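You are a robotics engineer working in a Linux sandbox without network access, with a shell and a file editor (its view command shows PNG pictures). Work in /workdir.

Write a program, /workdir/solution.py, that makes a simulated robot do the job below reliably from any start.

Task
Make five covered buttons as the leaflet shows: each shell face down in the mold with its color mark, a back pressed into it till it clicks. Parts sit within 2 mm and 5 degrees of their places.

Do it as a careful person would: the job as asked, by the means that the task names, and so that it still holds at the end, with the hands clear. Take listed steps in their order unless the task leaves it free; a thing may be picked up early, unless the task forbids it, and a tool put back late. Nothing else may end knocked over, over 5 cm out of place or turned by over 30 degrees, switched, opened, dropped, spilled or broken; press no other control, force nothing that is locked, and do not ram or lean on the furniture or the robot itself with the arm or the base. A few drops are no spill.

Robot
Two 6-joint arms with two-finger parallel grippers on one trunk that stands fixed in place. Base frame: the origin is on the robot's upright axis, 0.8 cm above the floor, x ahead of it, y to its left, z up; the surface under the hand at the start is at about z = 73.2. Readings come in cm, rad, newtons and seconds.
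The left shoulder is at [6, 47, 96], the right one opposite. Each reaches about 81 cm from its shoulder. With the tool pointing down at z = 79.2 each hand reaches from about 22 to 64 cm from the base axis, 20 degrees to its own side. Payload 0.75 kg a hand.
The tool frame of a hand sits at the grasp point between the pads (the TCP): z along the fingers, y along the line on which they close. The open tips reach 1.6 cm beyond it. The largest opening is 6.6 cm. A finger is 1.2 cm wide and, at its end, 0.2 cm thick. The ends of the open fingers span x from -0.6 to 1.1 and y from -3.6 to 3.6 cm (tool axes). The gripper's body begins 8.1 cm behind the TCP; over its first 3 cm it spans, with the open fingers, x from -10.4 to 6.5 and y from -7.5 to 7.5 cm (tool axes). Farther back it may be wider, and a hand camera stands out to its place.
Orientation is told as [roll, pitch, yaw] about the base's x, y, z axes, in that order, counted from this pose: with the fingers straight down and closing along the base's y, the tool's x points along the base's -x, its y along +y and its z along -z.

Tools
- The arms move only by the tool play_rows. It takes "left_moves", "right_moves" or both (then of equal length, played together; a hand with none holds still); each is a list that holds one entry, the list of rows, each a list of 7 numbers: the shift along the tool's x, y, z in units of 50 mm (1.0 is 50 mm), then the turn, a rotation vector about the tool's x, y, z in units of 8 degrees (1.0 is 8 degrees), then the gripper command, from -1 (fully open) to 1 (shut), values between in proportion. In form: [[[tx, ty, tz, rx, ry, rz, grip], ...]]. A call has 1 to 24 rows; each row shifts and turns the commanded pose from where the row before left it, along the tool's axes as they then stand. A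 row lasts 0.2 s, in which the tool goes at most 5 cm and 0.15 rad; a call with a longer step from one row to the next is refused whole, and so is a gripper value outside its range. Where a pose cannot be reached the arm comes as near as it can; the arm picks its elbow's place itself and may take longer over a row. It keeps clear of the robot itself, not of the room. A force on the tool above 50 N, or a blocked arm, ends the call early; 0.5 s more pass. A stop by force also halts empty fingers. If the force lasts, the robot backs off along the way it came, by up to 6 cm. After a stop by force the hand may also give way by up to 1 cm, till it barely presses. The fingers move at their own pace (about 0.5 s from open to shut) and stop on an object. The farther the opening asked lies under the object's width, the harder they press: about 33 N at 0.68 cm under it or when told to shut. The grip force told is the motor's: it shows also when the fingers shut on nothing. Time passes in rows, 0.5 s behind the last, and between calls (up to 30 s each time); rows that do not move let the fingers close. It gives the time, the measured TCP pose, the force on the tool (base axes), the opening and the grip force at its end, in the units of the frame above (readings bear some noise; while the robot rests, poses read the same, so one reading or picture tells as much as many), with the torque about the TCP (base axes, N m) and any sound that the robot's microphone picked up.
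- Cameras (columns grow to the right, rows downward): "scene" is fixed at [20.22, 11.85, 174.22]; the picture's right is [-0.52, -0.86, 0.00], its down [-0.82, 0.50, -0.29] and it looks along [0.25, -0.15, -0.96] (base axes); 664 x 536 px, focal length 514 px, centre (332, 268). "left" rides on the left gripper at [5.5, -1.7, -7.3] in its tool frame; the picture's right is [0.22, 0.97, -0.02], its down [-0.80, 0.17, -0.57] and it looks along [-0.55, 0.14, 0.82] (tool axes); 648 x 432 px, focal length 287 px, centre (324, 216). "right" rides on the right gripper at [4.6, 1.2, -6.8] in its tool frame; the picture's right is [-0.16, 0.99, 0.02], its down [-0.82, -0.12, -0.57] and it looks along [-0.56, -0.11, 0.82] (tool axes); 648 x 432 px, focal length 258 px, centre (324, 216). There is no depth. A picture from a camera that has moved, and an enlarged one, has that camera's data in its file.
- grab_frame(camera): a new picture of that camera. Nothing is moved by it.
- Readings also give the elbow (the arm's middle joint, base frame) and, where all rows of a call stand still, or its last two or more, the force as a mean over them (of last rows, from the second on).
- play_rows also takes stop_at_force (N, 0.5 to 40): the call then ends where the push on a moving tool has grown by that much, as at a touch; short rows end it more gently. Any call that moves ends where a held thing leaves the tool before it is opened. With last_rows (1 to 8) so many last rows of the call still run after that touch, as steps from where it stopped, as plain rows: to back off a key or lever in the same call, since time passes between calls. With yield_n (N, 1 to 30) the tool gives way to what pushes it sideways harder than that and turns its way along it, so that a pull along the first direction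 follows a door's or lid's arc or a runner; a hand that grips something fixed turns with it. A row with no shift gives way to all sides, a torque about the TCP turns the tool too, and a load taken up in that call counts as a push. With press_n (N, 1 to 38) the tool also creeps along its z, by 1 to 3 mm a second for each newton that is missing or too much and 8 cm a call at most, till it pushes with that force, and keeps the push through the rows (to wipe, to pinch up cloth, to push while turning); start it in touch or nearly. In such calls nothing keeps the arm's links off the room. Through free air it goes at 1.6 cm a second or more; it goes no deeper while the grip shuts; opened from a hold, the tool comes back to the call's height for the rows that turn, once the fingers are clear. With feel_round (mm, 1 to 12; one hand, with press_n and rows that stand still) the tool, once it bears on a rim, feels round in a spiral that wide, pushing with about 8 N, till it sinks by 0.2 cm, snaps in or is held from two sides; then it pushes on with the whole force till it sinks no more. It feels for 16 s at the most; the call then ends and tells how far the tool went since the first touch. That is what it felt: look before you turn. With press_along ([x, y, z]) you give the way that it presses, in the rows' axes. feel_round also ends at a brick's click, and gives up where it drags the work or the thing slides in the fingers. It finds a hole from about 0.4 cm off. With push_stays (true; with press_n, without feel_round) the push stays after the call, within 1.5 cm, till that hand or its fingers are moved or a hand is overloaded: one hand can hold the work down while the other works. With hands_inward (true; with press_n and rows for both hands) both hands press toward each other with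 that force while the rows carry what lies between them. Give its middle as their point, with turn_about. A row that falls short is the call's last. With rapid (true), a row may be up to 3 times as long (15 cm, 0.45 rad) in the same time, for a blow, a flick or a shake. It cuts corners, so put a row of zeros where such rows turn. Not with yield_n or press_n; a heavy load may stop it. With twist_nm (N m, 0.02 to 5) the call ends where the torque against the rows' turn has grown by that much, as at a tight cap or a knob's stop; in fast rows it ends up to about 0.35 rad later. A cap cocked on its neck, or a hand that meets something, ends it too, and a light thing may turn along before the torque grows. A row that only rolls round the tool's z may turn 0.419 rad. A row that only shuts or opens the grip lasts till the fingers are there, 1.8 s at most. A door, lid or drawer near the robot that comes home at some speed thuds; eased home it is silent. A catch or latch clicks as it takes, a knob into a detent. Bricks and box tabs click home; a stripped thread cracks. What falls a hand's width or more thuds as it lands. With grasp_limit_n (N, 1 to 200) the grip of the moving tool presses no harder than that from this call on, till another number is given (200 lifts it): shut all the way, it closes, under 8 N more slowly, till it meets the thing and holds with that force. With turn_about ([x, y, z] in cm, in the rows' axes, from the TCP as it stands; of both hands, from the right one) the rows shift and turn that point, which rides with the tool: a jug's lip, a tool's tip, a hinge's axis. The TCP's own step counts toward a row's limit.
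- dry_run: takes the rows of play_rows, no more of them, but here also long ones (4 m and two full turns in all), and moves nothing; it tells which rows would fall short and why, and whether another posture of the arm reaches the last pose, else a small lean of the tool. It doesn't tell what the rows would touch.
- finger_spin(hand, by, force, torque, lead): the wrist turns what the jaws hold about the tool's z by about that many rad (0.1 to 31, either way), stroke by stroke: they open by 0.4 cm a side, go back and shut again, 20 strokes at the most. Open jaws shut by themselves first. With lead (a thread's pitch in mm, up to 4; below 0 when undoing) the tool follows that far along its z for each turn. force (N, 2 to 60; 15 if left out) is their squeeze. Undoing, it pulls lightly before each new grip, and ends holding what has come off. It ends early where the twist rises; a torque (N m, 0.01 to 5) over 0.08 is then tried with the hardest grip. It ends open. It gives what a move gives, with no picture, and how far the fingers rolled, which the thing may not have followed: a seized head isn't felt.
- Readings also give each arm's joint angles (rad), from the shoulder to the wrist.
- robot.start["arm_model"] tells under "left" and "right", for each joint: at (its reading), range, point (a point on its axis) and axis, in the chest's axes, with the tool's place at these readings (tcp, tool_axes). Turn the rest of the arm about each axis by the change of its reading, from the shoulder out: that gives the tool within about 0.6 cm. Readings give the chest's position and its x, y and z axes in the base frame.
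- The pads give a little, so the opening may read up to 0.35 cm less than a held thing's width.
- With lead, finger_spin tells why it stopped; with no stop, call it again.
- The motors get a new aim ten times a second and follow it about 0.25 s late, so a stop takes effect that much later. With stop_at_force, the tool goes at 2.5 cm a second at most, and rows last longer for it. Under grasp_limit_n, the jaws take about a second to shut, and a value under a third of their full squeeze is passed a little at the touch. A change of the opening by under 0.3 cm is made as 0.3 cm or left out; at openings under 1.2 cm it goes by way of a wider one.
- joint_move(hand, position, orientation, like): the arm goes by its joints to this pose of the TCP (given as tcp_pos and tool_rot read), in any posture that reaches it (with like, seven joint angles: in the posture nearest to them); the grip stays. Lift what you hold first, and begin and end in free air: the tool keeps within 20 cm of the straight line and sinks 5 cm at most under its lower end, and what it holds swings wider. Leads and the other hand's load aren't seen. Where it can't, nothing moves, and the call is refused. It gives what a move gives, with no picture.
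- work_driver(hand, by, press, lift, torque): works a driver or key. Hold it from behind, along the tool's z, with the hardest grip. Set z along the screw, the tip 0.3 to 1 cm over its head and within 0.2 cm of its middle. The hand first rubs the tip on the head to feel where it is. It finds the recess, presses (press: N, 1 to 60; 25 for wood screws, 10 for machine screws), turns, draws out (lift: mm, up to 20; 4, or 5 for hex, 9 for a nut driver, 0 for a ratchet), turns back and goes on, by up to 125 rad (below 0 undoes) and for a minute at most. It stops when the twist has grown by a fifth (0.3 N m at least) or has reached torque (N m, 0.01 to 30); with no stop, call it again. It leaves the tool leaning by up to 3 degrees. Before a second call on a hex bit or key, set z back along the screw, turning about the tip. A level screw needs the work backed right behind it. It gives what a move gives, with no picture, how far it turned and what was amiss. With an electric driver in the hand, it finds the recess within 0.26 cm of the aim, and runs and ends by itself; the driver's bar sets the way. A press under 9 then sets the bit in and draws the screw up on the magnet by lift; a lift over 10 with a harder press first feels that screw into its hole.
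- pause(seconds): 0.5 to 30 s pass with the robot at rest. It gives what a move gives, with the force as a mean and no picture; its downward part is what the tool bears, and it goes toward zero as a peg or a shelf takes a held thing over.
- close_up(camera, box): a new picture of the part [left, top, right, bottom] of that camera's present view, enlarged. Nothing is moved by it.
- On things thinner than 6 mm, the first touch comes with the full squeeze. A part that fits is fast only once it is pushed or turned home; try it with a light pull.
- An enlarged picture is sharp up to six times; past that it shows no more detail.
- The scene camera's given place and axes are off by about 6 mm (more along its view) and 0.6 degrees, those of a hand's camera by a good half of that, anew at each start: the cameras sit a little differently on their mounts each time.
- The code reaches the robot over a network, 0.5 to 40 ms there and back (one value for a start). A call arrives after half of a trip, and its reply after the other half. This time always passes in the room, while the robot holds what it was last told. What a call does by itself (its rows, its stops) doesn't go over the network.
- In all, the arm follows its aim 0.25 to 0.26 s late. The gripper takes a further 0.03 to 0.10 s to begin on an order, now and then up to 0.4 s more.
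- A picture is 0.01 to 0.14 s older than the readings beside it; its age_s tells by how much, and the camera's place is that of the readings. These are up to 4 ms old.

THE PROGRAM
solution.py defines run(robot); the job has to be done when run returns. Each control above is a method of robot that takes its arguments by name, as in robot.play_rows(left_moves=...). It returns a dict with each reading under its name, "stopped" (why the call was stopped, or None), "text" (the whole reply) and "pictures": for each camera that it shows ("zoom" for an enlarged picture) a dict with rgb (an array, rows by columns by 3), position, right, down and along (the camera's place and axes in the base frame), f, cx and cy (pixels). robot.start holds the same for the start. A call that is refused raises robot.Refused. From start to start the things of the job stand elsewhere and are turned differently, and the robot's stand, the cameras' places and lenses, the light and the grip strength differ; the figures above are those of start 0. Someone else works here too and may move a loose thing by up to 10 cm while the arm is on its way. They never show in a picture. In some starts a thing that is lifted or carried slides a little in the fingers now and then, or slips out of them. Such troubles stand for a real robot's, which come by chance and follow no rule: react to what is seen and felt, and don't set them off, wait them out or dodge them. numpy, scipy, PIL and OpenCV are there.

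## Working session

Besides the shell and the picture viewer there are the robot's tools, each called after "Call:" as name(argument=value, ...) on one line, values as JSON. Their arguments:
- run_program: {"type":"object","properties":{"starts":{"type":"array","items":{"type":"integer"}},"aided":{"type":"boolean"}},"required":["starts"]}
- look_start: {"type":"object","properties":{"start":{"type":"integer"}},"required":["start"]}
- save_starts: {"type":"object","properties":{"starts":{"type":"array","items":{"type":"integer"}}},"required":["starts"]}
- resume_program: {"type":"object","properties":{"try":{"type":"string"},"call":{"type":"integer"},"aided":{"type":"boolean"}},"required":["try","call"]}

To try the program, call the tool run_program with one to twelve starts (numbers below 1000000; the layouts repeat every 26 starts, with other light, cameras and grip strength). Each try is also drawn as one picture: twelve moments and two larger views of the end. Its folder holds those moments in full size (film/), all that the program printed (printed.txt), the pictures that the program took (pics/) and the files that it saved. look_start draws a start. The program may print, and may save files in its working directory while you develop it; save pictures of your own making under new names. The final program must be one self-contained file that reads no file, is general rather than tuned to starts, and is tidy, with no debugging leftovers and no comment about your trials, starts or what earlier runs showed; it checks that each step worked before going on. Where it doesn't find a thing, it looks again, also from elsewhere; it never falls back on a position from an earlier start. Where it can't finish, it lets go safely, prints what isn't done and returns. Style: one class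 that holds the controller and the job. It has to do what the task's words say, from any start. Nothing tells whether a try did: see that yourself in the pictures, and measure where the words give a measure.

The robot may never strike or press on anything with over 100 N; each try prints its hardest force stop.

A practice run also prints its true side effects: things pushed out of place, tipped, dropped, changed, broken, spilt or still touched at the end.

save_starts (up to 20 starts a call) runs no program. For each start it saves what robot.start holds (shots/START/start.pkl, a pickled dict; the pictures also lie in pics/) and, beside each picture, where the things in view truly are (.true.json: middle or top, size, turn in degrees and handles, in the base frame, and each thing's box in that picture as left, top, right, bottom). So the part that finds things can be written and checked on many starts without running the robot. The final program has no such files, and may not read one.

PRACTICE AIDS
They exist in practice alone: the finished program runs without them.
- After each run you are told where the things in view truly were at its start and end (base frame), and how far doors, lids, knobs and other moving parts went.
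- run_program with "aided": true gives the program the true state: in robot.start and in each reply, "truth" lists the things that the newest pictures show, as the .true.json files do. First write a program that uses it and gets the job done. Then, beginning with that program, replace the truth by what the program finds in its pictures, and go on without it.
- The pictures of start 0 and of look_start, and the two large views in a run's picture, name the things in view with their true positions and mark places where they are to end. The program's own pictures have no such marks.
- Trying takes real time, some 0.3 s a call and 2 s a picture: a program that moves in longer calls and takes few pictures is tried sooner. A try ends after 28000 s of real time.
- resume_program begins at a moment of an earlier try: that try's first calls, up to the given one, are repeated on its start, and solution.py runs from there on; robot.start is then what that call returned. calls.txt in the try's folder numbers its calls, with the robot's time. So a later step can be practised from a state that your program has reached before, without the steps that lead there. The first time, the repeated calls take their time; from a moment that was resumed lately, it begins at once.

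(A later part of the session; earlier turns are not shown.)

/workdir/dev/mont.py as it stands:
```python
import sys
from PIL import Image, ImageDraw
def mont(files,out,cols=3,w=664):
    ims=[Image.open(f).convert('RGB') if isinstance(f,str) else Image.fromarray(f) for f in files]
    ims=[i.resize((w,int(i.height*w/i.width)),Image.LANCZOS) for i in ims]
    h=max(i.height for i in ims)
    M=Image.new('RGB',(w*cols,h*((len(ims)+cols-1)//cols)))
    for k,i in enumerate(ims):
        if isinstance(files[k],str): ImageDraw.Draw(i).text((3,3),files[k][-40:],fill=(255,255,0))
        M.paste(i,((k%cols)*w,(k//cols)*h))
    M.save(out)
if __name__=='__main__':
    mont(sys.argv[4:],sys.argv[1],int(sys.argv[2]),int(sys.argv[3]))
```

```bash
cd /workdir && cat src/30* src/40*
```

```text
    # ------------------------------------------------------------------ cameras and the mat

    @staticmethod
    def as_view(picture):
        axes = np.stack([picture["right"], picture["down"], picture["along"]], axis=1)
        return Record(rgb=np.asarray(picture["rgb"]), pose=pose(picture["position"], turn_of(axes)),
                      f=picture["f"], centre=np.array([picture["cx"], picture["cy"]]) - 0.5,
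                      hidden=None, slopes=None, fields={})

    @staticmethod
    def mat_lines(view):
        """Points on light, straight lines on green: their rays, line planes, weights and boldness."""
        red, green, blue = cv2.split(cv2.GaussianBlur(view.rgb.astype(np.float32), (0, 0), 2))
        mat = (green > 1.1 * red + 2) & (green > 0.8 * blue) & (green > 30)
        mat = cv2.erode(mat.astype(np.uint8), np.ones((5, 5)), borderValue=0) > 0
        light = np.log(view.rgb.mean(axis=2, dtype=np.float32) + 15)
        gx, gy, xx, xy, yy = (ndimage.gaussian_filter(light, 1.4, order=order)[mat]
                              for order in ((0, 1), (1, 0), (0, 2), (1, 1), (2, 0)))
        spread = np.hypot((xx - yy) / 2, xy)
        bold = spread - (xx + yy) / 2
        across = np.exp(0.5j * np.arctan2(-2 * xy, yy - xx))
        offset = (gx * across.real + gy * across.imag) / np.maximum(bold, 1e-9)
        ridge = (bold > 0.006) & (np.abs(2 * spread - bold) < 0.4 * bold) & (np.abs(offset) < 0.65)
        mat[mat] = ridge
        piece = ndimage.label(mat, np.ones((3, 3)))[0][mat] - 1
        length = np.bincount(piece)[piece]

        def piece_mean(z):
            return (np.bincount(piece, z.real) + 1j * np.bincount(piece, z.imag))[piece] / length

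        rows, columns = np.nonzero(mat)
        spot = columns - view.centre[0] + 1j * (rows - view.centre[1]) + (offset * across)[ridge]
        arm = spot - piece_mean(spot)
        along = piece_mean(arm ** 2)
        rays = np.stack([spot.real, spot.imag, np.full(len(spot), view.f)], axis=1) / view.f
        angle = np.angle(along) / 2
        planes = unit(np.cross(rays, np.stack([np.cos(angle), np.sin(angle), 0 * angle], axis=1)))
        keep = (length >= 8) & (piece_mean(arm * arm.conj()).real - np.abs(along) < 0.3)
        keep &= unit(rays) @ view.pose[2, :3] < -0.2
        return rays[keep], planes[keep], np.minimum(length[keep], 40) / 40, bold[ridge][keep]

    def register(self, view, lines, turn_doubt, shift_doubt):
        """The camera's pose by the mat's lines, starting from view.pose; None if they do not tell it."""
        rays, planes, weight, bold = lines
        if len(rays) < 200:
            return None
        T = view.pose
        for width in np.geomspace(max(2 * turn_doubt, 0.02), 0.01, 7):
            normals = planes @ T[:3, :3].T
            axis = (np.abs(normals[:, 0]) < np.abs(normals[:, 1])).astype(int)
            run = np.eye(3)[1 - axis]
            slant = (normals * run).sum(axis=1)
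            if turn_doubt > 0.012:
                T = nudged(T, np.r_[0, 0, 0, robust_step(np.cross(normals, run), slant, weight, width)])
        rays, axis, weight, bold = (values[np.abs(slant) < 0.06] for values in (rays, axis, weight, bold))
        if np.bincount(axis, minlength=2).min() < 60:
            return None
        across = np.eye(3)[axis]
        sight = rays @ T[:3, :3].T
        slope = (sight * across).sum(axis=1) / -sight[:, 2]
        heights = T[2, 3] + np.linspace(-1, 1, 301) * min(0.3 + 3 * shift_doubt, 0.25 * T[2, 3])
        beats = np.stack([np.exp(2j * np.pi / CELL * np.outer(heights, slope[axis == a][::3])).sum(axis=1)
                          for a in (0, 1)], axis=1)
        best = np.abs(beats).sum(axis=1).argmax()
        phase = -np.angle(beats[best]) / (2 * np.pi) * CELL
        T = pose(np.r_[(phase - T[:2, 3] + CELL / 2) % CELL - CELL / 2, heights[best] - T[2, 3]]) @ T
        for width in (3, 2, 2, 1, 0.6, 0.6):
            sight = rays @ T[:3, :3].T
            outward, foot = (sight * across).sum(axis=1), T[axis, 3]
            number = np.round((foot - outward / sight[:, 2] * T[2, 3]) / CELL)
            normals = across * T[2, 3] + np.outer(number * CELL - foot, UP)
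            pixels = view.f / norm((normals @ T[:3, :3])[:, :2])
            miss = (normals * sight).sum(axis=1) * pixels
            J = np.hstack([np.outer(outward, UP) - across * sight[:, 2:], np.cross(sight, normals)])
            T = nudged(T, robust_step(J * pixels[:, None], miss, weight, width))
        good = np.abs(miss) < 0.7
        if good.mean() < 0.6 or min(len(set(number[good & (axis == a)])) for a in (0, 1)) < 3:
            return None
        if shift_doubt > 0.35:
            n = CELLS_PER_BOLD_LINE
            for a in (0, 1):
                mine = good & (axis == a)
                kind = number[mine].astype(int) % n
                boldest = (np.bincount(kind, bold[mine], n) / (np.bincount(kind, None, n) + 20)).argmax()
                T[a, 3] -= ((boldest + n // 2) % n - n // 2) * CELL
        return T

    def find_mat(self):
        """The pose of the robot's base on the mat, from whichever camera sees enough of its lines."""
        for name in ("scene", "left", "right"):
            view = self.as_view(self.robot.start["pictures"][name])
            told, lines = view.pose, self.mat_lines(view)
            normals = lines[1] @ told[:3, :3].T
            yaw = np.angle(np.sum(lines[2] * np.exp(4j * np.arctan2(normals[:, 1], normals[:, 0])))) / 4
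            for turn, turn_doubt in product((0, .01, -.01, .02, -.02), (0.01 if name == "scene" else 0.08,)):
                view.pose = raised(spin(turn - yaw) @ told, -MAT_HEIGHT)
                found = self.register(view, lines, turn_doubt, 1.3)
                if found is not None:
                    base = spin(yaw_of(found @ inverse(told)))
                    return pose(np.r_[(found - base @ told)[:2, 3], -MAT_HEIGHT]) @ base
        raise Mishap("the cutting mat is not in view")

    def calibrate(self, arm, view):
        """Registers a hand picture to the mat and updates the arm's error from it (Kalman filter)."""
        q = self.joints(arm, view.pose @ inverse(arm.mount))
        travel = min(norm(q - arm.seen_at), 1.0) + 0.01
        doubt = arm.doubt + travel * np.diag([.002] * 6 + [.06] * 3 + [0] * 6) ** 2
        before = arm.error

        def camera(error):
            arm.error = error
            return self.true_forward(arm, q)[0] @ arm.eye

        def linearised(error):
            others = [camera(error + 1e-4 * e) for e in np.eye(15)]
            T = camera(error)
            return T, np.array([gap(T, other) for other in others]).T / 1e-4

        view.pose, H = linearised(before)
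        noise = np.diag([.01] * 3 + [.0006] * 3) ** 2
        spread = np.sqrt(np.diag(H @ doubt @ H.T + noise))
        found = self.register(view, self.mat_lines(view), spread[3:].max(), spread[:3].max())
        view.sure = found is not None and bool(np.all(np.abs(gap(view.pose, found)) < 5 * spread + ([.1] * 3 + [.004] * 3)))
        if view.sure:
            for _ in range(3):
                T, H = linearised(arm.error)
                gain = doubt @ H.T @ inverse(H @ doubt @ H.T + noise)
                arm.error = before + gain @ (gap(T, found) + H @ (arm.error - before))
            arm.doubt, arm.seen_at, view.pose = doubt - gain @ H @ doubt, q, found

    def look(self, arm):
        """A picture from the hand's camera, with its true pose."""
        view = self.as_view(self.robot.grab_frame(camera=arm.name)["pictures"][arm.name])
        self.calibrate(arm, view)
        self.mask_fingers(arm, view)
        return view

    def zoom(self, arm, wide, centre, radius):
        """An enlarged picture of a ball about the centre; the arm still stands as for the wide picture."""
        size = np.array(wide.rgb.shape[1::-1])
        outline = project(wide, centre + radius * unit(np.array(list(product((-1.0, 0, 1), repeat=3)))))
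        span = np.round(size * np.clip((np.ptp(outline, axis=0) / size).max(), 1 / 6, 0.8)).astype(int)
        corner = np.clip(project(wide, centre) - span / 2, 0, size - span).astype(int)
        reply = self.robot.close_up(camera=arm.name, box=np.r_[corner, corner + span].tolist())
        view = self.as_view(reply["pictures"]["zoom"])
        view.pose = self.true_forward(arm, self.joints(arm, view.pose @ inverse(arm.mount)))[0] @ arm.eye
        self.mask_fingers(arm, view)
        return view

    @staticmethod
    def top_view(view, size=700, grain=0.1):
        """The picture as a camera in the same place would take it that looks straight down."""
        top = Record(pose=pose(view.pose[:3, 3]) @ DOWN, f=view.pose[2, 3] / grain, centre=0, fields={})
        top.centre = size / 2 - project(top, apply(view.pose, 15 * UP) * (1, 1, 0))
        lens, old_lens = (np.array([[v.f, 0, v.centre[0]], [0, v.f, v.centre[1]], [0, 0, 1]]) for v in (top, view))
        warp = lens @ top.pose[:3, :3].T @ view.pose[:3, :3] @ inverse(old_lens)
        top.rgb = cv2.warpPerspective(view.rgb, warp, (size, size), flags=cv2.INTER_CUBIC, borderMode=cv2.BORDER_REPLICATE)
        return top

    # ------------------------------------------------------------------ shapes in pictures

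    def mask_fingers(self, arm, view):
        view.hidden = np.zeros(view.rgb.shape[:2], np.uint8)
        for side in (-1, 1):
            corners = apply(view.pose @ inverse(arm.eye), finger_corners(side, self.width(arm), 6.5).reshape(-1, 3))
            cv2.fillConvexPoly(view.hidden, cv2.convexHull(project(view, corners).astype(np.int32)), 1)
        view.hidden = cv2.dilate(view.hidden, np.ones((7, 7)))

    @staticmethod
    def slopes(rgb, blur):
        """The picture's two gradients, in units of the least step that counts as an edge."""
        light = cv2.GaussianBlur(rgb.astype(np.float32), (0, 0), blur)
        level = cv2.blur(cv2.dilate(light, np.ones((7, 7))), (3, 3))
        level = 0.7 * level + 0.3 * level.mean(axis=2, keepdims=True) + 15
        gx, gy = (cv2.Sobel(light, -1, *order) / 8 / level for order in ((1, 0), (0, 1)))
        least = 0.006 + 2 * float(np.percentile(norm(gx[::5, ::5]), 35))
        return gx / least, gy / least

    @staticmethod
    def outline(view, shape, T, framed=True):
        """The visible edge samples of a shape at pose T: their points, pixels and normals in the picture."""
        points, runs, faces = placed(shape, T).transpose(1, 0, 2)
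        pixels = project(view, points)
        normals = unit(project(view, points + 0.01 * runs) - pixels)[:, ::-1] * (1, -1)
        seen = (faces * unit(view.pose[:3, 3] - points)).sum(axis=1) > 0.1
        if framed:
            seen &= np.all((pixels > 2) & (pixels < np.array(view.rgb.shape[1::-1]) - 3), axis=1)
            if view.hidden is not None:
                seen[seen] = view.hidden[tuple(pixels[seen, ::-1].astype(int).T)] == 0
        return shape[seen, 0], pixels[seen], normals[seen]

    def matches(self, view, shape, T, grain):
        """Slides the shape's outline at pose T over the picture: the best level shifts of T, with scores."""
        shrink = min(1, round(norm(T[:3, 3] - view.pose[:3, 3]) / view.f / grain, 1) + 0.05)
        if shrink not in view.fields:
            gx, gy = self.slopes(cv2.resize(view.rgb, None, fx=shrink, fy=shrink, interpolation=cv2.INTER_AREA), 0.8)
            field = ((gx + 1j * gy) ** 2).sum(axis=2)
            view.fields[shrink] = field / (np.abs(field) + 4)
        field = view.fields[shrink]
        _, pixels, normals = self.outline(view, shape, T, framed=False)
        cells = np.round((pixels - project(view, T[:3, 3])) * shrink).astype(int)
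        half = np.abs(cells).max(initial=1)
        kernel = np.zeros((2 * half + 1,) * 2, np.complex64)
        np.add.at(kernel, tuple(half + cells.T[::-1]), (normals @ (1, 1j)) ** 2 / len(cells))
        score = sum(cv2.filter2D(part(field).copy(), -1, part(kernel).copy(), borderType=cv2.BORDER_CONSTANT)
                    for part in (np.real, np.imag))
        peaks = np.argwhere(score == ndimage.maximum_filter(score, 7))
        peaks = peaks[np.argsort(-score[tuple(peaks.T)])[:12]]
        rays = np.c_[(peaks[:, ::-1] + 0.5) / shrink - 0.5 - view.centre, np.full(len(peaks), view.f)] @ view.pose[:3, :3].T
        eye = view.pose[:3, 3] - T[:3, 3]
        return [(pose(eye - ray * eye[2] / ray[2]) @ T, score[tuple(peak)]) for ray, peak in zip(rays, peaks)]

    def edge_table(self, view, shape, T, spread, span):
        """For each visible edge sample: its motion in pixels by each spread of the pose, and for each
        pixel within the span across it, the place and strength of the nearest edge in the picture."""
        points, pixels, normals = self.outline(view, shape, T)
        if not len(points):
            return np.zeros((0, 6)), *np.zeros((2, 0, 2 * span + 1))
        if view.slopes is None:
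            view.slopes = self.slopes(view.rgb, 1.0)
        motion = [((project(view, apply(T @ pose(step[:3], step[3:]), points)) - pixels) * normals).sum(axis=1)
                  for step in 1e-3 * np.diag(spread)]
        offsets = np.arange(-span, span + 1)
        across = (pixels[:, None] + offsets[:, None] * normals[:, None]).astype(np.float32)
        gx, gy = (cv2.remap(slope, across, None, cv2.INTER_LINEAR) for slope in view.slopes)
        nx, ny = normals.T[..., None, None]
        step = norm(gx * nx + gy * ny)
        clean = np.maximum(step - 2 * norm(gx * ny - gy * nx), 0)
        before, after = np.roll(step, 1, axis=1), np.roll(step, -1, axis=1)
        peak = (step > before) & (step > after) & (clean > 0.5)
        place = offsets + peak * (after - before) / np.maximum(4 * step - 2 * before - 2 * after, 1e-6)
        strength = peak * clean ** 2 / (clean ** 2 + 1)
        peak[:, 0], strength[:, [0, -1]] = True, 0
        nearest = tuple(ndimage.distance_transform_edt(~peak, (1e4, 1), False, True))
        return 1e3 * np.array(motion).T, place[nearest], strength[nearest]

    def fit(self, views, shape, T, spread, reach=8):
        """Fits a shape to pictures from pose T, which may be off by the spread (shifts and turns in its
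        own axes) and by reach pixels. Gives the pose, and the share of its edges that are there."""
        spread, moved, share = np.array(spread, float), np.zeros(6), 0.0
        for reach, starts in ((reach, 60), (reach / 3 + 1, 30), (1, 1)):
            span = int(3 * reach + 5)
            J, place, strength = map(np.vstack, zip(*(self.edge_table(v, shape, T, spread, span) for v in views)))
            if len(J) < 0.15 * len(shape):
                return T, 0.0
            squares, rows = (J[:, :, None] * J[:, None]).reshape(-1, 36), np.arange(len(J))
            scatter = np.linalg.cholesky(inverse(np.eye(6) + J.T @ J / len(J) / reach ** 2))
            x = self.random.normal(size=(starts, 6)) @ scatter.T * np.linspace(0, 1.2, starts)[:, None] ** 0.5
            for width in np.r_[np.geomspace(1 + reach / 2, 1.2, 9), 1.2, 1.2]:
                shift = x @ J.T
                cells = np.clip(np.round(shift).astype(int) + span, 0, 2 * span)
                miss = place[rows, cells] - shift
                weight = strength[rows, cells] / (1 + (miss / width) ** 4)
                pull = (weight * miss) @ J / (2 * width) ** 2 - x - moved
                normal = (weight @ squares).reshape(-1, 6, 6) / (2 * width) ** 2 + np.eye(6)
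                x = x + np.linalg.solve(normal, pull[..., None])[..., 0]
            best = np.argmax(weight.mean(axis=1) - 0.004 * norm(x + moved) ** 2)
            step, moved, share = x[best] * spread, moved + x[best], weight[best].mean()
            T = T @ pose(step[:3], step[3:])
        return T, share

    def evidence(self, view, part, T):
        """How well both the rings and the finer detail of a part show at pose T, from 0 to 1."""
        shares = []
        for shape in (part.body, part.detail):
            _, place, strength = self.edge_table(view, shape, T, np.ones(6), 5)
            shares.append(np.sum(strength[:, 5] / (1 + (place[:, 5] / 1.5) ** 4)) / max(len(place), 0.3 * len(shape)))
        return np.sqrt(np.prod(shares))

    def recognise(self, view, part, T, within, doubt=0.3, leans=(np.eye(4),)):
        """Finds a part within so many cm of pose T, leaning by one of the leans from it and turned anyhow."""
        guesses = [match for lean in leans
                   for match in [m for m in self.matches(view, part.rings, T @ lean, 0.05) if apart(m[0], T) < within][:3]]
        reach, fits = 1 + 0.06 * view.f / norm(T[:3, 3] - view.pose[:3, 3]), [(T, 0.0)]
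        spread = [doubt] * 3 + [0.12, 0.12, part.turns[1]]
        for guess, _ in sorted(guesses, key=lambda match: -match[1])[:6]:
            found, _ = best_of(self.fit([view], part.shape, guess @ spin(turn), spread, reach) for turn in part.turns)
            fits.append((found, self.evidence(view, part, found)))
            if fits[-1][1] > SURE + 0.2:
                break
        return best_of(fits)

    def calibrate_fingers(self, arm, views):
        """Finds where the camera sits against the fingertips, from pictures of the open hand."""
        views = [Record(**{**vars(view), "pose": arm.eye, "hidden": None}) for view in views]
        shape, spread = fingers_shape(self.width(arm)), [.4] * 3 + [.004] * 3
        tips, _ = best_of(self.fit(views[:-1], shape, np.eye(4), spread, 10) for _ in range(4))
        tips, share = self.fit(views, shape, tips, spread, 2)
        arm.eye = inverse(tips) @ arm.eye
        return share
```

```bash
cd /workdir && cat src/45* src/50*
```

```text
    # ------------------------------------------------------------------ finding the things

    def make_part(self, kind, size):
        r = SHELL_RADIUS[size]
        if kind == "shell":
            body, detail = shell_rings(r), pleats_shape(r)
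            rings = np.vstack([body, ring(0.62 * r, -SHELL_DEPTH)])
            turns, foot, top = np.arange(3) * 2 * np.pi / 39, SHELL_HEIGHT, 0
        else:
            r -= 0.3
            rings, body, detail = back_rings(r), back_rings(r), shank_shape()
            turns, foot, top = np.arange(10) * np.pi / 10, DISC_HEIGHT, SHANK[2]
        rings, body, detail = (placed(shape, scale=self.scale) for shape in (rings, body, detail))
        return Record(kind=kind, size=size, pose=None, colour=None, turns=turns, rings=rings, body=body, detail=detail,
                      shape=np.vstack([body, detail]), radius=r * self.scale, foot=foot * self.scale, top=top * self.scale)

    def mold_pose(self, mold):
        return self.block @ pose((0, mold.along * self.scale, 0))

    def seat(self, mold, kind):
        """Where a shell or a back ends up."""
        height = SHELL_HEIGHT - MOLD_DEPTH - (kind == "back") * (SHELL_DEPTH - DISC_HEIGHT)
        return raised(self.mold_pose(mold), height * self.scale)

    def mold_shape(self, mold):
        radius = SHELL_RADIUS[mold.size]
        return placed(ring(radius + MOLD_WALL, -0.03) if mold.shell else mold_rings(radius), scale=self.scale)

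    def fit_block(self, views, T, doubt):
        shape = np.vstack([placed(self.mold_shape(mold), pose((0, mold.along * self.scale, 0))) for mold in self.molds])
        T = pose((*T[:2, 3], MOLD_TOP * self.scale)) @ spin(yaw_of(T))
        reach = doubt * views[-1].f / (views[-1].pose[2, 3] + 3)
        return self.fit(views, shape, T, [doubt, doubt, doubt, 1e-4, 1e-4, doubt / 10], reach)

    def spot_block(self, view, scales):
        """The row of rings in a picture that is most like the molds: its pose and scale, or None."""
        top, rings = self.top_view(view), []
        for (size, radius), scale in product(SHELL_RADIUS.items(), scales):
            below = pose((*view.pose[:2, 3], MOLD_TOP * scale))
            matches = self.matches(top, ring((radius + MOLD_WALL) * scale, 0), below, 0.1)
            rings += [(size, T[:3, 3], score) for T, score in matches[:6] if score > 0.4]
        rows, own = [(None, 1.3)], [[(at, score) for size, at, score in rings if size == m.size] for m in self.molds]
        for (a, mine), (b, others) in combinations(zip(self.molds, own), 2):
            for (first, _), (second, _) in product(mine, others):
                left = (first - second) / (a.along - b.along)
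                if min(scales) - 0.04 < norm(left) < max(scales) + 0.04 and left @ self.base[:3, 1] > 0:
                    middle = first - a.along * left
                    score = sum(max([score - norm(at - middle - mold.along * left) ** 2 for at, score in seen] + [0])
                                for mold, seen in zip(self.molds, own))
                    rows.append(((pose(middle) @ spin(np.arctan2(-left[0], left[1])), norm(left)), score))
        return best_of(rows)[0]

    def track_block(self, arm, mold=None):
        """Renews the block's pose from the hand's camera, finest about a mold. Gives the picture, or None."""
        view = self.look(arm)
        T, share = self.fit_block([view], self.block, 0.25)
        if share < SURE:
            row = self.spot_block(view, [self.scale])
            T, share = best_of([(T, share), self.fit_block([view], row[0] if row else T, 0.4)])
        if mold and share > 0.5 * SURE:
            close = self.zoom(arm, view, apply(T, (0, mold.along * self.scale, 0)), 4.5)
            T, share = self.fit_block([view, close], T, 0.08)[0], max(share, self.fit_block([close], T, 0.08)[1])
        if share < 0.7 * SURE:
            return None
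        self.block = T
        return view

    def stations(self, arms, near=None):
        """Takes the cameras from one viewpoint over the table to the next, the nearest to a pose first."""
        places = [(arm, self.station(arm, *where)) for group in (STATIONS[:3], STATIONS[3:]) for arm in arms for where in group]
        if near is not None:
            places.sort(key=lambda place: apart(place[1], near))
        for arm, hand in places:
            if self.postures(arm, hand)[1] > 0:
                self.travel(arm, hand)
                yield arm

    def find_block(self):
        """Looks for the block, and measures it and its colour marks."""
        for arm in self.stations(self.arms, self.base @ pose((48, 12, 0))):
            row = self.spot_block(self.look(arm), [0.93, 1.0, 1.07])
            if row is None:
                continue
            self.block, self.scale = row
            scales = [self.measure_block(arm) for arm in self.arms[::-1]]
            if all(scales):
                self.scale, self.home = np.mean(scales), self.block
                return
        raise Mishap("the mold block is not to be found")

    def measure_block(self, arm):
        """Looks at the arm's half of the block and reads its marks. Gives the things' scale, or None."""
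        centre = apply(self.block, (-1.5, arm.side * MOLDS[0][1] / 2, 0))
        sight = pose((2 - arm.eye[0, 3], 0, -13))
        hands = np.array([pose(centre) @ spin(yaw_of(self.block) + yaw) @ pose(turn=(0, -pitch, 0)) @ DOWN @ sight
                          for yaw, pitch in product(np.linspace(-1.2, 1.2, 13), np.linspace(-0.2, 0.8, 11))])
        cost = self.strain(arm, hands) + 8 * hands[:, 2, 2] - 4 * np.abs(hands[:, :3, 1] @ self.block[:3, 1])
        self.travel(arm, hands[cost.argmin()])
        view = self.look(arm)
        row = self.spot_block(view, [self.scale])
        close, eye = self.zoom(arm, view, centre, 7), view.pose[:3, 3]
        T, _ = self.fit_block([view], row[0] if row else self.block, 0.4)
        T, share = self.fit_block([view, close], T, 0.2)
        if share < 0.7 * SURE:
            return None
        growth = eye[2] / (eye[2] - T[2, 3] + MOLD_TOP * self.scale)
        self.block, self.scale = pose((growth - 1) * (T[:3, 3] - eye)) @ T, self.scale * growth
        for mold in self.molds:
            if mold.along * arm.side >= 0:
                mold.mark = self.colour(view, apply(self.mold_pose(mold), ring(0.3, 0)[:, 0] + MARK * self.scale))
        return self.scale

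    def refind_block(self):
        for arm in self.stations([arm for arm in self.arms if not arm.load], self.block):
            if self.track_block(arm):
                return
        raise Mishap("the mold block is not to be found")

    @staticmethod
    def colour(view, points):
        """The hue at these points, as a unit vector."""
        samples = cv2.remap(view.rgb, project(view, points)[None].astype(np.float32), None, cv2.INTER_LINEAR,
                            borderMode=cv2.BORDER_REPLICATE)
        light = np.median(np.log(samples[0] + 10.0), axis=0)
        return unit(light - light.mean())

    def suits(self, part, mold, kind):
        if part.kind != kind or part.size != mold.size:
            return False
        return kind == "back" or mold is max((m for m in self.molds if m.size == mold.size), key=lambda m: m.mark @ part.colour)

    def missing(self):
        """The kinds and sizes of the parts that are still needed and whose place is not known."""
        needed = Counter((kind, mold.size) for mold in self.molds for kind in ("shell", "back") if not getattr(mold, kind))
        return list(needed - Counter((part.kind, part.size) for part in self.loose))

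    def scan(self, arm):
        """Adds the missing parts that the hand's camera shows to the loose ones."""
        view, guesses, tried = self.look(arm), [], []
        top = self.top_view(view)
        for kind, size in self.missing():
            part = self.make_part(kind, size)
            below = pose((*view.pose[:2, 3], 2.3 if kind == "shell" else 1))
            for lean in LEANS:
                if lean[1, 2] < 1e-6 and not 0 < tilt_of(lean) < 0.4:
                    guesses += [(score - 0.15 * tilt_of(lean), T, kind, size)
                                for T, score in self.matches(top, part.rings, below @ lean, 0.1)]
        guesses.sort(key=lambda guess: -guess[0])
        for score, T, kind, size in guesses:
            if score < 0.35 or len(tried) > 9:
                break
            known = [(part.pose, 0.7 * part.radius) for part in self.loose] + [(place, 1.5) for place in tried]
            known += [(self.mold_pose(mold), 1.5) for mold in self.molds if getattr(mold, kind) or not self.disturbed]
            if (kind, size) in self.missing() and all(norm(project(top, T[:3, 3]) - project(top, place[:3, 3])) > 10 * radius
                                                      for place, radius in known):
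                tried.append(T)
                self.identify(self.zoom(arm, view, T[:3, 3], 3.2), T)

    def identify(self, view, T):
        """Adds the missing part that shows about pose T, if there is one, to the loose ones."""
        eye, trials = view.pose[:3, 3], []
        for (kind, size), height in product(self.missing(), (0.9, 2.8)):
            part, level = self.make_part(kind, size), pose(eye + (T[:3, 3] - eye) * (height - eye[2]) / (T[2, 3] - eye[2]))
            score = max([score for lean in LEANS for place, score in self.matches(view, part.rings, level @ lean, 0.07)
                         if apart(place, level) < 1.2] + [0])
            trials.append((score, part, level))
        for score, part, level in sorted(trials, key=lambda trial: -trial[0])[:3]:
            part.pose, share = self.recognise(view, part, level, 1.2, 1.0, LEANS) if score > 0.3 else (None, 0)
            if share > SURE and all(norm(other.pose[:3, 3] - part.pose[:3, 3]) > 1.5 or other.kind != part.kind for other in self.loose):
                part.colour = self.colour(view, apply(part.pose, ring(part.radius - 0.2, -0.05)[:, 0]))
                self.loose.append(part)
                return

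    def sight(self, arm, part, T, within=1.0, doubt=0.3, wide=None):
        """The pose of a part that is expected about pose T, turned like T as far as it looks the same; or None."""
        view = self.zoom(arm, wide or self.look(arm), T[:3, 3], part.radius + 0.4 + within / 2)
        found, share = self.recognise(view, part, T, within, doubt)
        if share < SURE + 0.1:
            found, share = best_of([(found, share), self.recognise(view, part, T, within, doubt, LEANS)])
        if share < 0.8 * SURE:
            return None
        turn = yaw_of(inverse(found) @ T)
        return found @ spin(turn if part.kind == "shell" else np.pi * round(turn / np.pi))

    # ------------------------------------------------------------------ planning

    def grasps(self, part):
        """Ways to hold a part: the hand's pose in the part's frame before and after the fingers have shut
        on it, the width held, and a cost. A back turns to suit fingers that come askew."""
        found = []
        for pitch, shallow in product(np.radians(np.arange(-35, 51, 5)), (0, 1)):
            lean, dip = pose(turn=(0, -pitch, 0)) @ DOWN, 0.5 * abs(np.sin(pitch))
            cost = ((pitch - 0.1) / 0.5) ** 2 + 3 * shallow
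            if part.kind == "shell":
                held = pose((-0.3 * np.sin(pitch), 0, dip - 0.5 * self.scale + 0.2 * shallow)) @ lean
                found += [(turn @ held, turn @ held, 2 * part.radius, cost) for turn in SPINS]
                continue
            for k, skew, roll in product(range(4), (-0.5, -0.25, 0, 0.25, 0.5), (-0.25, 0, 0.25)):
                tips = pose(UP * (0.25 + 0.8 * dip + 0.25 * shallow)) @ spin(k * np.pi / 2)
                found.append((tips @ spin(skew) @ pose(turn=(roll, 0, 0)) @ lean, tips @ lean,
                              SHANK[1 - k % 2] * self.scale, cost + (1 + 8 * abs(skew) + 24 * abs(roll)) * (1 + k % 2)))
        return [np.array(column) for column in zip(*found)]

    def strain(self, arm, hands, margin=0.04):
        """How awkward each hand pose is for the arm; infinite where it is out of reach."""
        q, room = self.postures(arm, hands)
        above = self.postures(arm, raised(hands, 5))[1]
        cost = (np.maximum(0.3 - room, 0) / 0.15) ** 2 + (q[..., 3] / 1.5) ** 2 + (q[..., 5] / 3) ** 2
        return np.where((room > margin) & (above > 0), cost, np.inf)

    def obstacles(self, but=None):
        """Upright boxes with round corners, as pose of the top's middle, half sides and corner radius."""
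        found = [(self.block @ pose(BLOCK_MIDDLE * self.scale), BLOCK_HALF * self.scale, 0)]
        parts = [(part, part.pose) for part in self.loose if part is not but]
        for mold in self.molds:
            found.append((self.mold_pose(mold), 0, (SHELL_RADIUS[mold.size] + MOLD_WALL) * self.scale))
            parts += [(part, self.seat(mold, part.kind)) for part in (mold.shell, mold.back) if part]
        for part, T in parts:
            found += [(raised(pose(T[:3, 3]), part.radius * np.sin(tilt_of(T))), 0, part.radius),
                      (pose(apply(T, UP * part.top)), 0, 0.7)]
        return found

    def crowding(self, arm, hands, widths, but):
        """A cost for each hand pose that comes near the things or the table; infinite where it touches them."""
        fingers = np.array([finger_corners(side, 0, length)[1, 1] for side in (-1, 1) for length in (0, 1, 2, 3.5)]).reshape(-1, 3)
        body = [(x, side * y, -9.7) for x, y in ((6.5, 3), (2, 7.5), (-2, 7.5), (-10.4, 3.5)) for side in (-1, 1)]
        points = np.vstack([fingers, body, arm.eye[:3, 3] + (1.5, 0, 0.5)])
        spread = np.outer(np.sign(points[:, 1]) * (points[:, 2] > -5), (0, 0.5, 0))
        margin = np.where(points[:, 2] > -5, 0, 1.3)
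        points = (points + spread * (widths + 0.8)[:, None, None]) @ hands[:, :3, :3].transpose(0, 2, 1) + hands[:, None, :3, 3]
        clear = points[..., 2]
        for T, half, radius in self.obstacles(but):
            local = apply(inverse(T), points)
            clear = np.minimum(clear, np.maximum(norm(np.maximum(np.abs(local[..., :2]) - half, 0)) - radius - 0.1, local[..., 2]))
        clear = (clear - margin).min(axis=1)
        return np.where(clear > 0, (np.maximum(0.4 - clear, 0) / 0.25) ** 2, np.inf)

    def costs(self, arm, hands, widths, but=None, margin=0.04):
        cost = self.strain(arm, hands, margin)
        fair = np.isfinite(cost)
        cost[fair] += self.crowding(arm, hands[fair], np.broadcast_to(widths, cost.shape)[fair], but)
        return cost

    def plan(self, part, T, goal):
        """The best arm and grasp to take a part from pose T to one of a goal's poses."""
        best = Record(cost=np.inf)
        before, after, widths, cost = self.grasps(part)
        for arm in self.arms:
            take = cost + self.costs(arm, T @ before, widths, part)
            few = np.argsort(take)[:400]
            total = take[few] + goal.costs[:, None] + self.costs(arm, goal.poses[:, None] @ after[few], widths[few], part, goal.margin)
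            choice = few[total.min(axis=0).argmin()]
            if total.min() < best.cost:
                best = Record(cost=total.min(), arm=arm, before=before[choice], after=after[choice], width=widths[choice])
        return best

    def seat_goal(self, mold, kind):
        """A part's poses just over its seat. A shank is to run along the block, as on the leaflet."""
        poses = raised(self.seat(mold, kind), 0.2) @ SPINS
        askew = np.abs(SPINS[:, 0, 0]) * (kind == "back")
        return Record(poses=poses, costs=ASKEW * (askew > 0.01) + 5 * askew, margin=0.04 if kind == "shell" else 0.08)

    def rest_goal(self, part, mold, spot):
        """A part's poses at a spot on the mat, with the cost of going on from there to its seat."""
        poses, onward = raised(spot, part.foot) @ SPINS[::2], self.seat_goal(mold, part.kind)
        costs = [self.plan(part, T, onward).cost for T in poses[:1 if part.kind == "shell" else len(poses) // 2]]
        return Record(poses=poses, costs=np.resize(np.minimum(costs, 3 * ASKEW), len(poses)), margin=0.04)

    def spots(self, part):
        """Free spots on the mat between the boards, those first that both arms reach best."""
        found = []
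        for x, y in sorted(product(range(29, 58, 2), range(-12, 13, 3)), key=lambda at: np.hypot(at[0], 50 + abs(at[1]))):
            spot = pose(apply(self.base, (x, y, MAT_HEIGHT)))
            ahead, aside, _ = apply(inverse(self.home), spot[:3, 3])
            clear = min(norm(np.maximum(np.abs(apply(inverse(T), spot[:3, 3])[:2]) - half, 0)) - radius
                        for T, half, radius in self.obstacles(part))
            if clear > part.radius + 3 and (ahead < -13 or abs(aside) < 10) and all(apart(spot, T) > 5 for T in found + self.bad_spots):
                found.append(spot)
        return found[:4]

    def route(self, part, mold):
        """A plan for a part's next move: to its seat, or to a spot from which the other hand or grasp gets there."""
        best = self.plan(part, part.pose, self.seat_goal(mold, part.kind))
        best.rest = None
        for spot in self.spots(part):
            if best.cost > (ASKEW if best.rest else 2 * DETOUR):
                rest = self.rest_goal(part, mold, spot)
                plan = self.plan(part, part.pose, rest)
                plan.cost, plan.rest = plan.cost + DETOUR, rest
                best = min(best, plan, key=lambda way: way.cost)
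        if best.cost == np.inf:
            raise Mishap(f"a {part.size} {part.kind} lies out of reach")
        return best

    def release_pose(self, arm, goal):
        """The best hand pose that brings the held part to a goal, or None."""
        load = arm.load
        upright = pose(load.held[:3, 3]) @ spin(yaw_of(load.held @ inverse(load.planned))) @ pose(turn=turn_of(load.planned))
        hands = goal.poses[:, None] @ np.array([load.held, upright])
        cost = self.costs(arm, hands, load.width, load.part, goal.margin - 0.03) + goal.costs[:, None]
        cost[:, 1] += (norm(gap(upright, load.held)[3:]) / 0.03) ** 2
        return hands.reshape(-1, 4, 4)[cost.argmin()] if cost.min() < np.inf else None
```

```bash
cd /workdir && cat src/60*; cat dev/build.sh dev/tail.py dev/full.py dev/lib.py dev/ed.py
```

```text
    # ------------------------------------------------------------------ handling

    def station(self, arm, x, y, z, yaw=0, pitch=0):
        """A hand pose on the arm's own side of the table."""
        return (self.base @ pose((x, arm.side * y, MAT_HEIGHT + z)) @ spin(arm.side * np.radians(yaw))
                @ pose(turn=(0, -np.radians(pitch), 0)) @ DOWN)

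    def park(self, arm):
        if not arm.parked:
            self.cross(arm, self.station(arm, *PARK, 14, -45) if not arm.load else self.station(arm, *PARK, CLEAR_HEIGHT + 1, -45))
            arm.parked = True

    def cross(self, arm, hand):
        """Takes the hand up clear of the things, across, and down to a pose."""
        now = self.hand(arm)
        if apart(now, hand) > 1.5 or norm(gap(now, hand)[3:]) > 0.3:
            for height in (CLEAR_HEIGHT, CLEAR_HEIGHT + 3):
                begin, end = (raised(T, max(0, height - T[2, 3])) for T in (now, hand))
                if self.level_way(arm, begin, end) is not None:
                    break
            if begin[2, 3] > now[2, 3] + 0.4:
                self.move(arm, begin, rest=0)
            if end[2, 3] > hand[2, 3]:
                self.move(arm, end, rest=0)
        self.move(arm, hand)

    def travel(self, arm, hand):
        """Gets the other arm out of the way and takes the hand to a pose."""
        for other in self.arms:
            if other is not arm:
                self.park(other)
        arm.parked = False
        self.cross(arm, hand)

    def calibrate_hands(self):
        for arm in self.arms:
            self.look(arm)
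        for arm in self.arms[::-1]:
            views = []
            for where in [(32, 20, 24, 0, -10), (40, 25, 15, 30, 10), (38, 30, 20, -70, -20), (28, 12, 14, -45, 0), (26, 20, 10, 0, 0)]:
                self.travel(arm, self.station(arm, *where))
                views.append(self.look(arm))
                if len(views) > 3 and self.calibrate_fingers(arm, views + [self.zoom(arm, views[-1], self.hand(arm)[:3, 3], 4)]) > SURE:
                    break
            else:
                raise Mishap(f"the {arm.name} camera does not show its fingers")

    def forget(self, part):
        self.loose, self.disturbed = [other for other in self.loose if other is not part], True
        self.last_seen = part.pose

    def watch(self, arm, part, within=1.5):
        """Renews the pose of a part that lies under the hand."""
        found = self.sight(arm, part, part.pose, within, 0.5)
        if found is None:
            self.forget(part)
            raise Mishap(f"a {part.size} {part.kind} is not where it was")
        part.pose = found if tilt_of(found) > 0.06 else pose(found[:3, 3]) @ spin(yaw_of(found))

    def take(self, part, mold):
        """Picks up a part that is meant for a mold. Gives the plan by which it is held."""
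        plan = self.route(part, mold)
        for _ in range(4):
            arm, expected = plan.arm, part.pose
            arm.opening = OPEN
            self.travel(arm, raised(part.pose @ plan.before, 3))
            self.watch(arm, part)
            change, hand = gap(expected, part.pose), part.pose @ plan.before
            if norm(change[:3]) < 1 and norm(change[3:]) < 0.25 and self.strain(arm, hand, 0.02) < np.inf:
                break
            plan = self.route(part, mold)
        else:
            raise Mishap(f"a {part.size} {part.kind} does not show clearly")
        arm.opening = min(plan.width + 1.0, OPEN)
        self.move(arm, raised(hand, 1.2))
        self.look(arm)
        self.settle(arm, raised(hand, 1.0), 0.12, 0.25)
        self.settle(arm, hand, 0.1, 0.07, 6)
        self.grip(arm, 0, 3)
        if abs(self.width(arm) - plan.width + 0.1) > (0.3 if part.kind == "shell" else 1.1) or self.width(arm) < 0.2:
            self.let_go(arm, plan.width)
            raise Mishap(f"the fingers missed a {part.size} {part.kind}")
        arm.load = Record(part=part, planned=plan.after, held=plan.after, width=self.width(arm) + 0.1)
        return plan

    def check_load(self, arm):
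        load = arm.load
        load.part.pose = self.hand(arm) @ inverse(load.held)
        if self.width(arm) < 0.2:
            arm.load = None
            self.forget(load.part)
            raise Mishap(f"a {load.part.size} {load.part.kind} slipped out of the fingers")

    def measure_load(self, arm, wide=None):
        """Renews how the part sits in the fingers."""
        self.check_load(arm)
        found = self.sight(arm, arm.load.part, arm.load.part.pose, wide=wide)
        if found is not None:
            arm.load.held = inverse(found) @ self.hand(arm)

    def let_go(self, arm, width):
        self.grip(arm, width + 1.0)
        arm.load = None
        self.move(arm, raised(self.hand(arm), 1.5), rest=0)
        arm.opening = OPEN
        self.move(arm, raised(self.hand(arm), 1.5))

    def set_down(self, arm, goal):
        """Puts the held part on the mat."""
        part = arm.load.part
        self.travel(arm, raised(self.required(self.release_pose(arm, goal)), 2.5))
        self.measure_load(arm)
        hand = self.required(self.release_pose(arm, goal))
        self.travel(arm, raised(hand, 0.6))
        self.settle(arm, raised(hand, 0.08), 0.5, 0.08, 4)
        self.check_load(arm)
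        self.let_go(arm, arm.load.width)
        self.watch(arm, part)
        if tilt_of(part.pose) > 0.15:
            self.bad_spots.append(part.pose)

    @staticmethod
    def required(hand):
        if hand is None:
            raise Mishap("the part cannot be put there as it is held")
        return hand

    def bring_over(self, arm, mold):
        """Carries the held part to just over its seat. Gives the hand pose at which it is seated."""
        kind = arm.load.part.kind
        for _ in range(4):
            hand = self.required(self.release_pose(arm, self.seat_goal(mold, kind)))
            self.travel(arm, raised(hand, 3))
            self.check_load(arm)
            view = self.track_block(arm, mold)
            if view is None:
                self.refind_block()
                continue
            self.measure_load(arm, view)
            hand, expected = self.required(self.release_pose(arm, self.seat_goal(mold, kind))), hand
            if apart(hand, expected) < 1.5 and norm(gap(hand, expected)[3:]) < 0.3:
                self.move(arm, raised(hand, 0.9))
                self.look(arm)
                return raised(hand, -0.2)
        raise Mishap("the mold does not show clearly")

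    def seat_shell(self, arm, mold):
        hand = self.bring_over(arm, mold)
        self.settle(arm, raised(hand, 0.8), 0.08, 0.2)
        self.settle(arm, raised(hand, 0.17), 0.2, 0.08, 4)

    def press_back(self, arm, mold):
        """Presses the held back into the mold's shell until it clicks."""
        hand = self.bring_over(arm, mold)
        self.clicked = False
        for _ in range(4):
            self.settle(arm, raised(hand, 0.6), 0.06, 0.15, 10)
            self.settle(arm, raised(hand, 0.25), 0.1, 0.08, 2)
            self.check_load(arm)
            eased = arm.aim
            push = -self.true_forward(arm, self.joints(arm))[1][2] / STIFFNESS
            self.play(arm, [eased + 3 * push, eased + 5 * push])
            miss = gap(hand, self.hand(arm))
            if self.clicked or norm(miss[:2]) < 0.12 or miss[2] < 0.22:
                for force in range(8, 66, 4):
                    heard = self.clicked
                    if not self.play(arm, [eased + force * push]) or heard or self.reading[arm.name + "_contact_force"][2] > 39:
                        break
            self.glide(arm, eased, 1.0)
            if self.clicked:
                return
        raise Mishap("the back does not click")

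    def install(self, arm, mold):
        """Puts the held part in its seat, lets go, and checks that it sits there."""
        part = arm.load.part
        if part.kind == "shell":
            self.seat_shell(arm, mold)
        else:
            self.press_back(arm, mold)
            mold.back = part
            self.loose = [other for other in self.loose if other is not part]
        part.pose = self.seat(mold, part.kind)
        self.let_go(arm, arm.load.width)
        self.track_block(arm)
        self.watch(arm, part)
        if part.kind == "shell" and self.is_seated(part, mold):
            mold.shell = part
            self.loose = [other for other in self.loose if other is not part]

    def is_seated(self, part, mold):
        miss = gap(self.seat(mold, part.kind), part.pose)
        return norm(miss[:2]) < 0.25 and abs(miss[2]) < 0.25 and tilt_of(part.pose) < 0.07

    # ------------------------------------------------------------------ the job

    def fetchable(self, mold, kind):
        """The loose part for a mold, looked for if its place is not known."""
        def suitable():
            return [part for part in self.loose if self.suits(part, mold, kind)]

        if not suitable():
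            for arm in self.stations(self.arms[::1 if kind == "shell" else -1], self.last_seen):
                self.scan(arm)
                if suitable():
                    break
            else:
                raise Mishap(f"a {mold.size} {kind} is not to be found")
            self.last_seen = None
        return min(suitable(), key=lambda part: apart(part.pose, self.block))

    def complete(self, mold, kind):
        """Brings the shell or the back into a mold, by as many moves as it takes."""
        part = None
        for _ in range(12):
            try:
                for arm in self.arms:
                    if arm.load:
                        self.check_load(arm)
                        self.measure_load(arm)
                        goals = (self.rest_goal(arm.load.part, mold, spot) for spot in self.spots(arm.load.part))
                        self.set_down(arm, self.required(next((g for g in goals if self.release_pose(arm, g) is not None), None)))
                if not any(other is part for other in self.loose):
                    part = self.fetchable(mold, kind)
                plan = self.take(part, mold)
                if plan.rest:
                    self.set_down(plan.arm, plan.rest)
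                else:
                    self.install(plan.arm, mold)
            except Mishap as mishap:
                print("Trying again:", mishap)
            if getattr(mold, kind):
                return
        raise Mishap(f"a {mold.size} {kind} does not get to its seat")

    def work(self):
        self.base = self.find_mat()
        self.arms = [self.make_arm("left"), self.make_arm("right")]
        self.calibrate_hands()
        self.find_block()
        for size, kind in product(SHELL_RADIUS, ("shell", "back")):
            for mold in self.molds:
                if mold.size == size:
                    self.complete(mold, kind)
        for arm in self.arms:
            self.park(arm)
cd /workdir; cat src/*.py dev/tail.py $1 > solution.py; python3 -m py_compile solution.py


import pickle, time, traceback
np.set_printoptions(precision=2, suppress=True, linewidth=170)
_f = open("log.txt", "w") if __name__ != "lib" else None
def log(*a):
    if _f is None: return print(*a)
    _f.write(" ".join(f"{x:.2f}" if isinstance(x, (float, np.floating)) else str(x) for x in a) + "\n"); _f.flush()
def ori(p, yaw=0, pitch=0, roll=0):
    return pose(p) @ spin(np.radians(yaw)) @ pose(turn=(0, -np.radians(pitch), 0)) @ pose(turn=(np.radians(roll), 0, 0)) @ DOWN
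def show(T): return f"{T[:3,3]} yaw {np.degrees(yaw_of(T)):.1f} tilt {np.degrees(tilt_of(T)):.1f}"
class Counter:
    def __init__(s, robot): s._r = robot; s.n = 0; s.start = robot.start; s.Refused = robot.Refused; s.truth = robot.start.get("truth")
    def __getattr__(s, name):
        def f(**k):
            r = getattr(s._r, name)(**k); s.n += 1
            s.truth = r.get("truth", s.truth)
            extra = [l for l in r["text"].split("\n") if name == "play_rows" and l.split(":")[0] not in s.start and "allow" not in l and "mean force" not in l]
            if r["stopped"] or extra: log("  !! call", s.n, r["stopped"], [e for e in extra if e != r["stopped"]])
            return r
        return f
class Logged(ButtonMaker):
    def __init__(s, robot):
        s.views = {}
        super().__init__(Counter(robot))
    def keep(s, arm, v):
        v.n = s.robot.n
        s.views[v.n] = dict(pose=v.pose.copy(), f=v.f, centre=v.centre, arm=arm.name, width=s.width(arm), eye=arm.eye.copy(), truth=s.robot.truth)
    def look(s, arm):
        pred = s.hand(arm) @ arm.eye
        v = super().look(arm); s.keep(arm, v); g = gap(pred, v.pose)
        if not v.sure or norm(g[:3]) > .12: log("  look", v.n, arm.name, "sure", v.sure, g[:3], np.degrees(g[3:]))
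        return v
    def zoom(s, arm, wide, c, r):
        v = super().zoom(arm, wide, c, r)
        s.keep(arm, v)
        return v
    def dump(s): pickle.dump(dict(views=s.views, base=s.base, arms=s.arms, start={k: v for k, v in s.robot.start.items()}), open("views.pkl", "wb"))
def print(*a): log('PRINT',*a)
def fmt(x):
    if isinstance(x,np.ndarray): return show(x) if x.shape==(4,4) else str(x) if x.size<7 else '#'
    if isinstance(x,Record):
        d=vars(x)
        if 'kind' in d: return x.size+' '+x.kind
        if 'side' in d: return x.name
        if 'along' in d: return f'mold{x.along}'
        if 'rgb' in d: return f'v{d.get("n")}'
        if 'before' in d: return f'plan({x.arm.name} {x.cost:.1f} w{x.width:.1f} pitch{np.degrees(np.arcsin(-x.after[2,0])):.0f} skew{np.degrees(norm(gap(x.before,x.after)[3:])):.0f} z{x.after[2,3]:.2f} rest={bool(d.get("rest"))})'
        return '.'
    if isinstance(x,(tuple,list)): return '('+' '.join(map(fmt,x))+')' if len(x)<5 else '*'
    return f'{x:.2f}' if isinstance(x,(float,np.floating)) else str(x)
class Full(Logged):
    def near(b,part,T):
        c=[t for t in b.robot.truth or [] if 'button '+part.kind in t['name']]
        if not c or T is None: return ''
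        t=min(c,key=lambda t:norm(apply(b.base,t['centre'])[:2]-T[:2,3])); return f"true {apply(b.base,t['centre'])[:2]} d{t['size'][0]} yaw {t['yaw']+np.degrees(yaw_of(b.base)):.0f} tilt {t['tilt']}"
    def recognise(b,view,part,T,within,doubt=.3,leans=(np.eye(4),)):
        r=super().recognise(view,part,T,within,doubt,leans); b.views[view.n].setdefault('rec',[]).append((part.kind,part.size,T,within,doubt,len(leans),r,b.scale))
        log('    rec',fmt(view),fmt(part),len(leans),fmt(r),b.near(part,r[0]) if r[1]>.35 else ''); return r
    def colour(b,*a):
        r=super().colour(*a); log('    colour',r); return r
    def settle(b,arm,hand,*a):
        n=b.robot.n; r=super().settle(arm,hand,*a); log('    settle',b.robot.n,b.robot.n-n,gap(hand,b.hand(arm))[:3],'Fz',b.reading[arm.name+'_contact_force'][2]); return r
    def grip(b,arm,*a):
        r=super().grip(arm,*a); log('    grip',b.robot.n,b.width(arm),b.reading[arm.name+'_gripper_force']); return r
    def measure_load(b,arm,*a):
        super().measure_load(arm,*a); g=gap(arm.load.planned,arm.load.held); log('    held',g[:3],np.degrees(g[3:]))
    def play(b,arm,*a,**k):
        r=super().play(arm,*a,**k)
        if getattr(b,'goal',None) is not None and b.reading[arm.name+'_contact_force'][2]>5: log('      press',b.robot.n,gap(b.goal,b.hand(arm))[:3],b.reading[arm.name+'_contact_force'])
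        return r
    def bring_over(b,*a):
        b.goal=None; b.goal=super().bring_over(*a); return b.goal
    def let_go(b,*a):
        b.goal=None; return super().let_go(*a)
    def install(b,arm,mold):
        p=arm.load.part; super().install(arm,mold); log('  SEATED',fmt(p),fmt(mold),show(inverse(b.seat(mold,p.kind))@p.pose))
def wrap(name,pre):
    def f(b,*a,**k):
        if pre: log(f'{name} n={b.robot.n} t={b.reading["t"]:.0f} cpu={time.process_time():.0f}',*map(fmt,a))
        r=getattr(ButtonMaker,name)(b,*a,**k)
        if not pre: log('   ',name,b.robot.n,*[fmt(x) for x in a if not isinstance(x,np.ndarray)],'->',fmt(r))
        return r
    setattr(Full,name,f)
for n in 'complete take set_down press_back seat_shell scan find_block refind_block pull_block'.split(): wrap(n,1)
for n in 'route fit_block spot_block calibrate_fingers'.split(): wrap(n,0)
def run(robot):
    b=Full(robot)
    try: b.work()
    except Exception: log(traceback.format_exc())
    log('END',b.scale,[(bool(m.shell),bool(m.back)) for m in b.molds]); b.dump()
import sys, glob, pickle, json, os
sys.path.insert(0,'/workdir/dev')
from mont import mont
from PIL import Image
_src=''.join(open(f).read() for f in sorted(glob.glob('/workdir/src/*.py')))+open('/workdir/dev/tail.py').read()
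_n=__name__; __name__='lib'
open('/tmp/libsrc.py','w').write(_src)
exec(compile(_src,'/tmp/libsrc.py','exec'))
def load_run(d):
    D=pickle.load(open(d+'/views.pkl','rb')); V={}
    files=sorted(f for f in glob.glob(d+'/pics/*.png') if not os.path.basename(f).startswith('000'))
    files.sort(key=lambda f:int(os.path.basename(f).split('_')[0]))
    assert len(files)>=len(D['views']),(len(files),len(D['views']))
    for (n,v),f in zip(sorted(D['views'].items()),files):
        V[n]=Record(**v,file=f,n=n)
    return D,V
def pic(v):
    v.rgb=np.array(Image.open(v.file).convert('RGB'))
    v.hidden=None; v.slopes=None; v.fields={}
    return v
class Off(ButtonMaker):
    def __init__(s,scale=1.): s.random=np.random.default_rng(0); s.scale=scale
    def width(s,arm): return arm.width
def masked(v):
    pic(v)
    if v.arm!='scene': Off().mask_fingers(v,v)
    return v
def draw(v,shape,T,im=None,txt=''):
    im=v.rgb.copy() if im is None else im
    for p in Off.outline(v,shape,T)[1]: cv2.circle(im,tuple(np.round(p*16).astype(int).tolist()),20,(255,0,0),-1,cv2.LINE_AA,4)
    if txt: cv2.putText(im,txt,(5,30),0,1,(255,255,0),2)
    return im
def sub(f,a,b):
    f='/workdir/'+f; s=open(f).read(); assert s.count(a)==1,(f,a,s.count(a)); open(f,'w').write(s.replace(a,b))
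def between(f,a,b,new):
    f='/workdir/'+f; s=open(f).read(); i=s.index(a); j=s.index(b,i+1) if b else len(s); open(f,'w').write(s[:i]+new+s[j:])
```

```bash
cd /workdir && sed -i 's/class Counter:/class Tap:/; s/super().__init__(Counter(robot))/super().__init__(Tap(robot))/' dev/tail.py && sh dev/build.sh dev/full.py && echo ok
```

```text
ok
```

Call:
run_program(starts=[55], aided=true)

```text
start 55: the program ran to its end; ended at 157 s after 100 calls; force stops 0; side effects: none; picture: runs/018_start55/film.png
truly, at the start (base frame, cm): mold block middle [44.3, 3.9, 74.6], turned -82.0 degrees; button shell middle [46.4, 32.6, 75.3], turned -82.0 degrees; button shell middle [39.7, 24.2, 75.3], turned -82.0 degrees; button shell middle [54.3, 29.1, 75.3], turned -82.0 degrees; button shell middle [38.7, 31.6, 75.3], turned -82.0 degrees; button shell middle [47.4, 25.2, 75.3], turned -82.0 degrees; small button back middle [66.2, -17.0, 74.7], turned -67.0 degrees; medium button back middle [49.9, -30.1, 74.7], turned 116.0 degrees; large button back middle [62.2, -25.6, 74.7], turned -38.0 degrees; medium button back middle [41.9, -31.8, 74.5], turned 123.0 degrees; small button back middle [55.9, -28.7, 74.7], turned 131.0 degrees; shell board middle [46.3, 30.9, 73.9], turned -82.0 degrees; backs board middle [53.9, -21.8, 73.6], turned -89.0 degrees
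truly, at the end (base frame, cm): mold block middle [44.3, 3.9, 74.6], turned -82.0 degrees; button shell middle [43.6, 15.1, 75.9], turned -103.0 degrees; button shell middle [39.7, 24.2, 75.3], turned -82.0 degrees; button shell middle [54.3, 29.1, 75.3], turned -82.0 degrees; button shell middle [38.7, 31.6, 75.3], turned -82.0 degrees; button shell middle [46.5, -7.1, 75.9], turned 151.0 degrees; small button back middle [66.2, -17.0, 74.7], turned -67.0 degrees; medium button back middle [49.9, -30.1, 74.7], turned 116.0 degrees; large button back middle [62.2, -25.6, 74.7], turned -38.0 degrees; medium button back middle [41.9, -31.8, 74.5], turned 123.0 degrees; small button back middle [55.9, -28.7, 74.7], turned 131.0 degrees; backs board middle [53.9, -21.8, 73.6], turned -89.0 degrees; button leaflet middle [77.0, 11.2, 85.9], turned -82.0 degrees; shell board middle [46.3, 30.9, 73.9], turned -82.0 degrees
```

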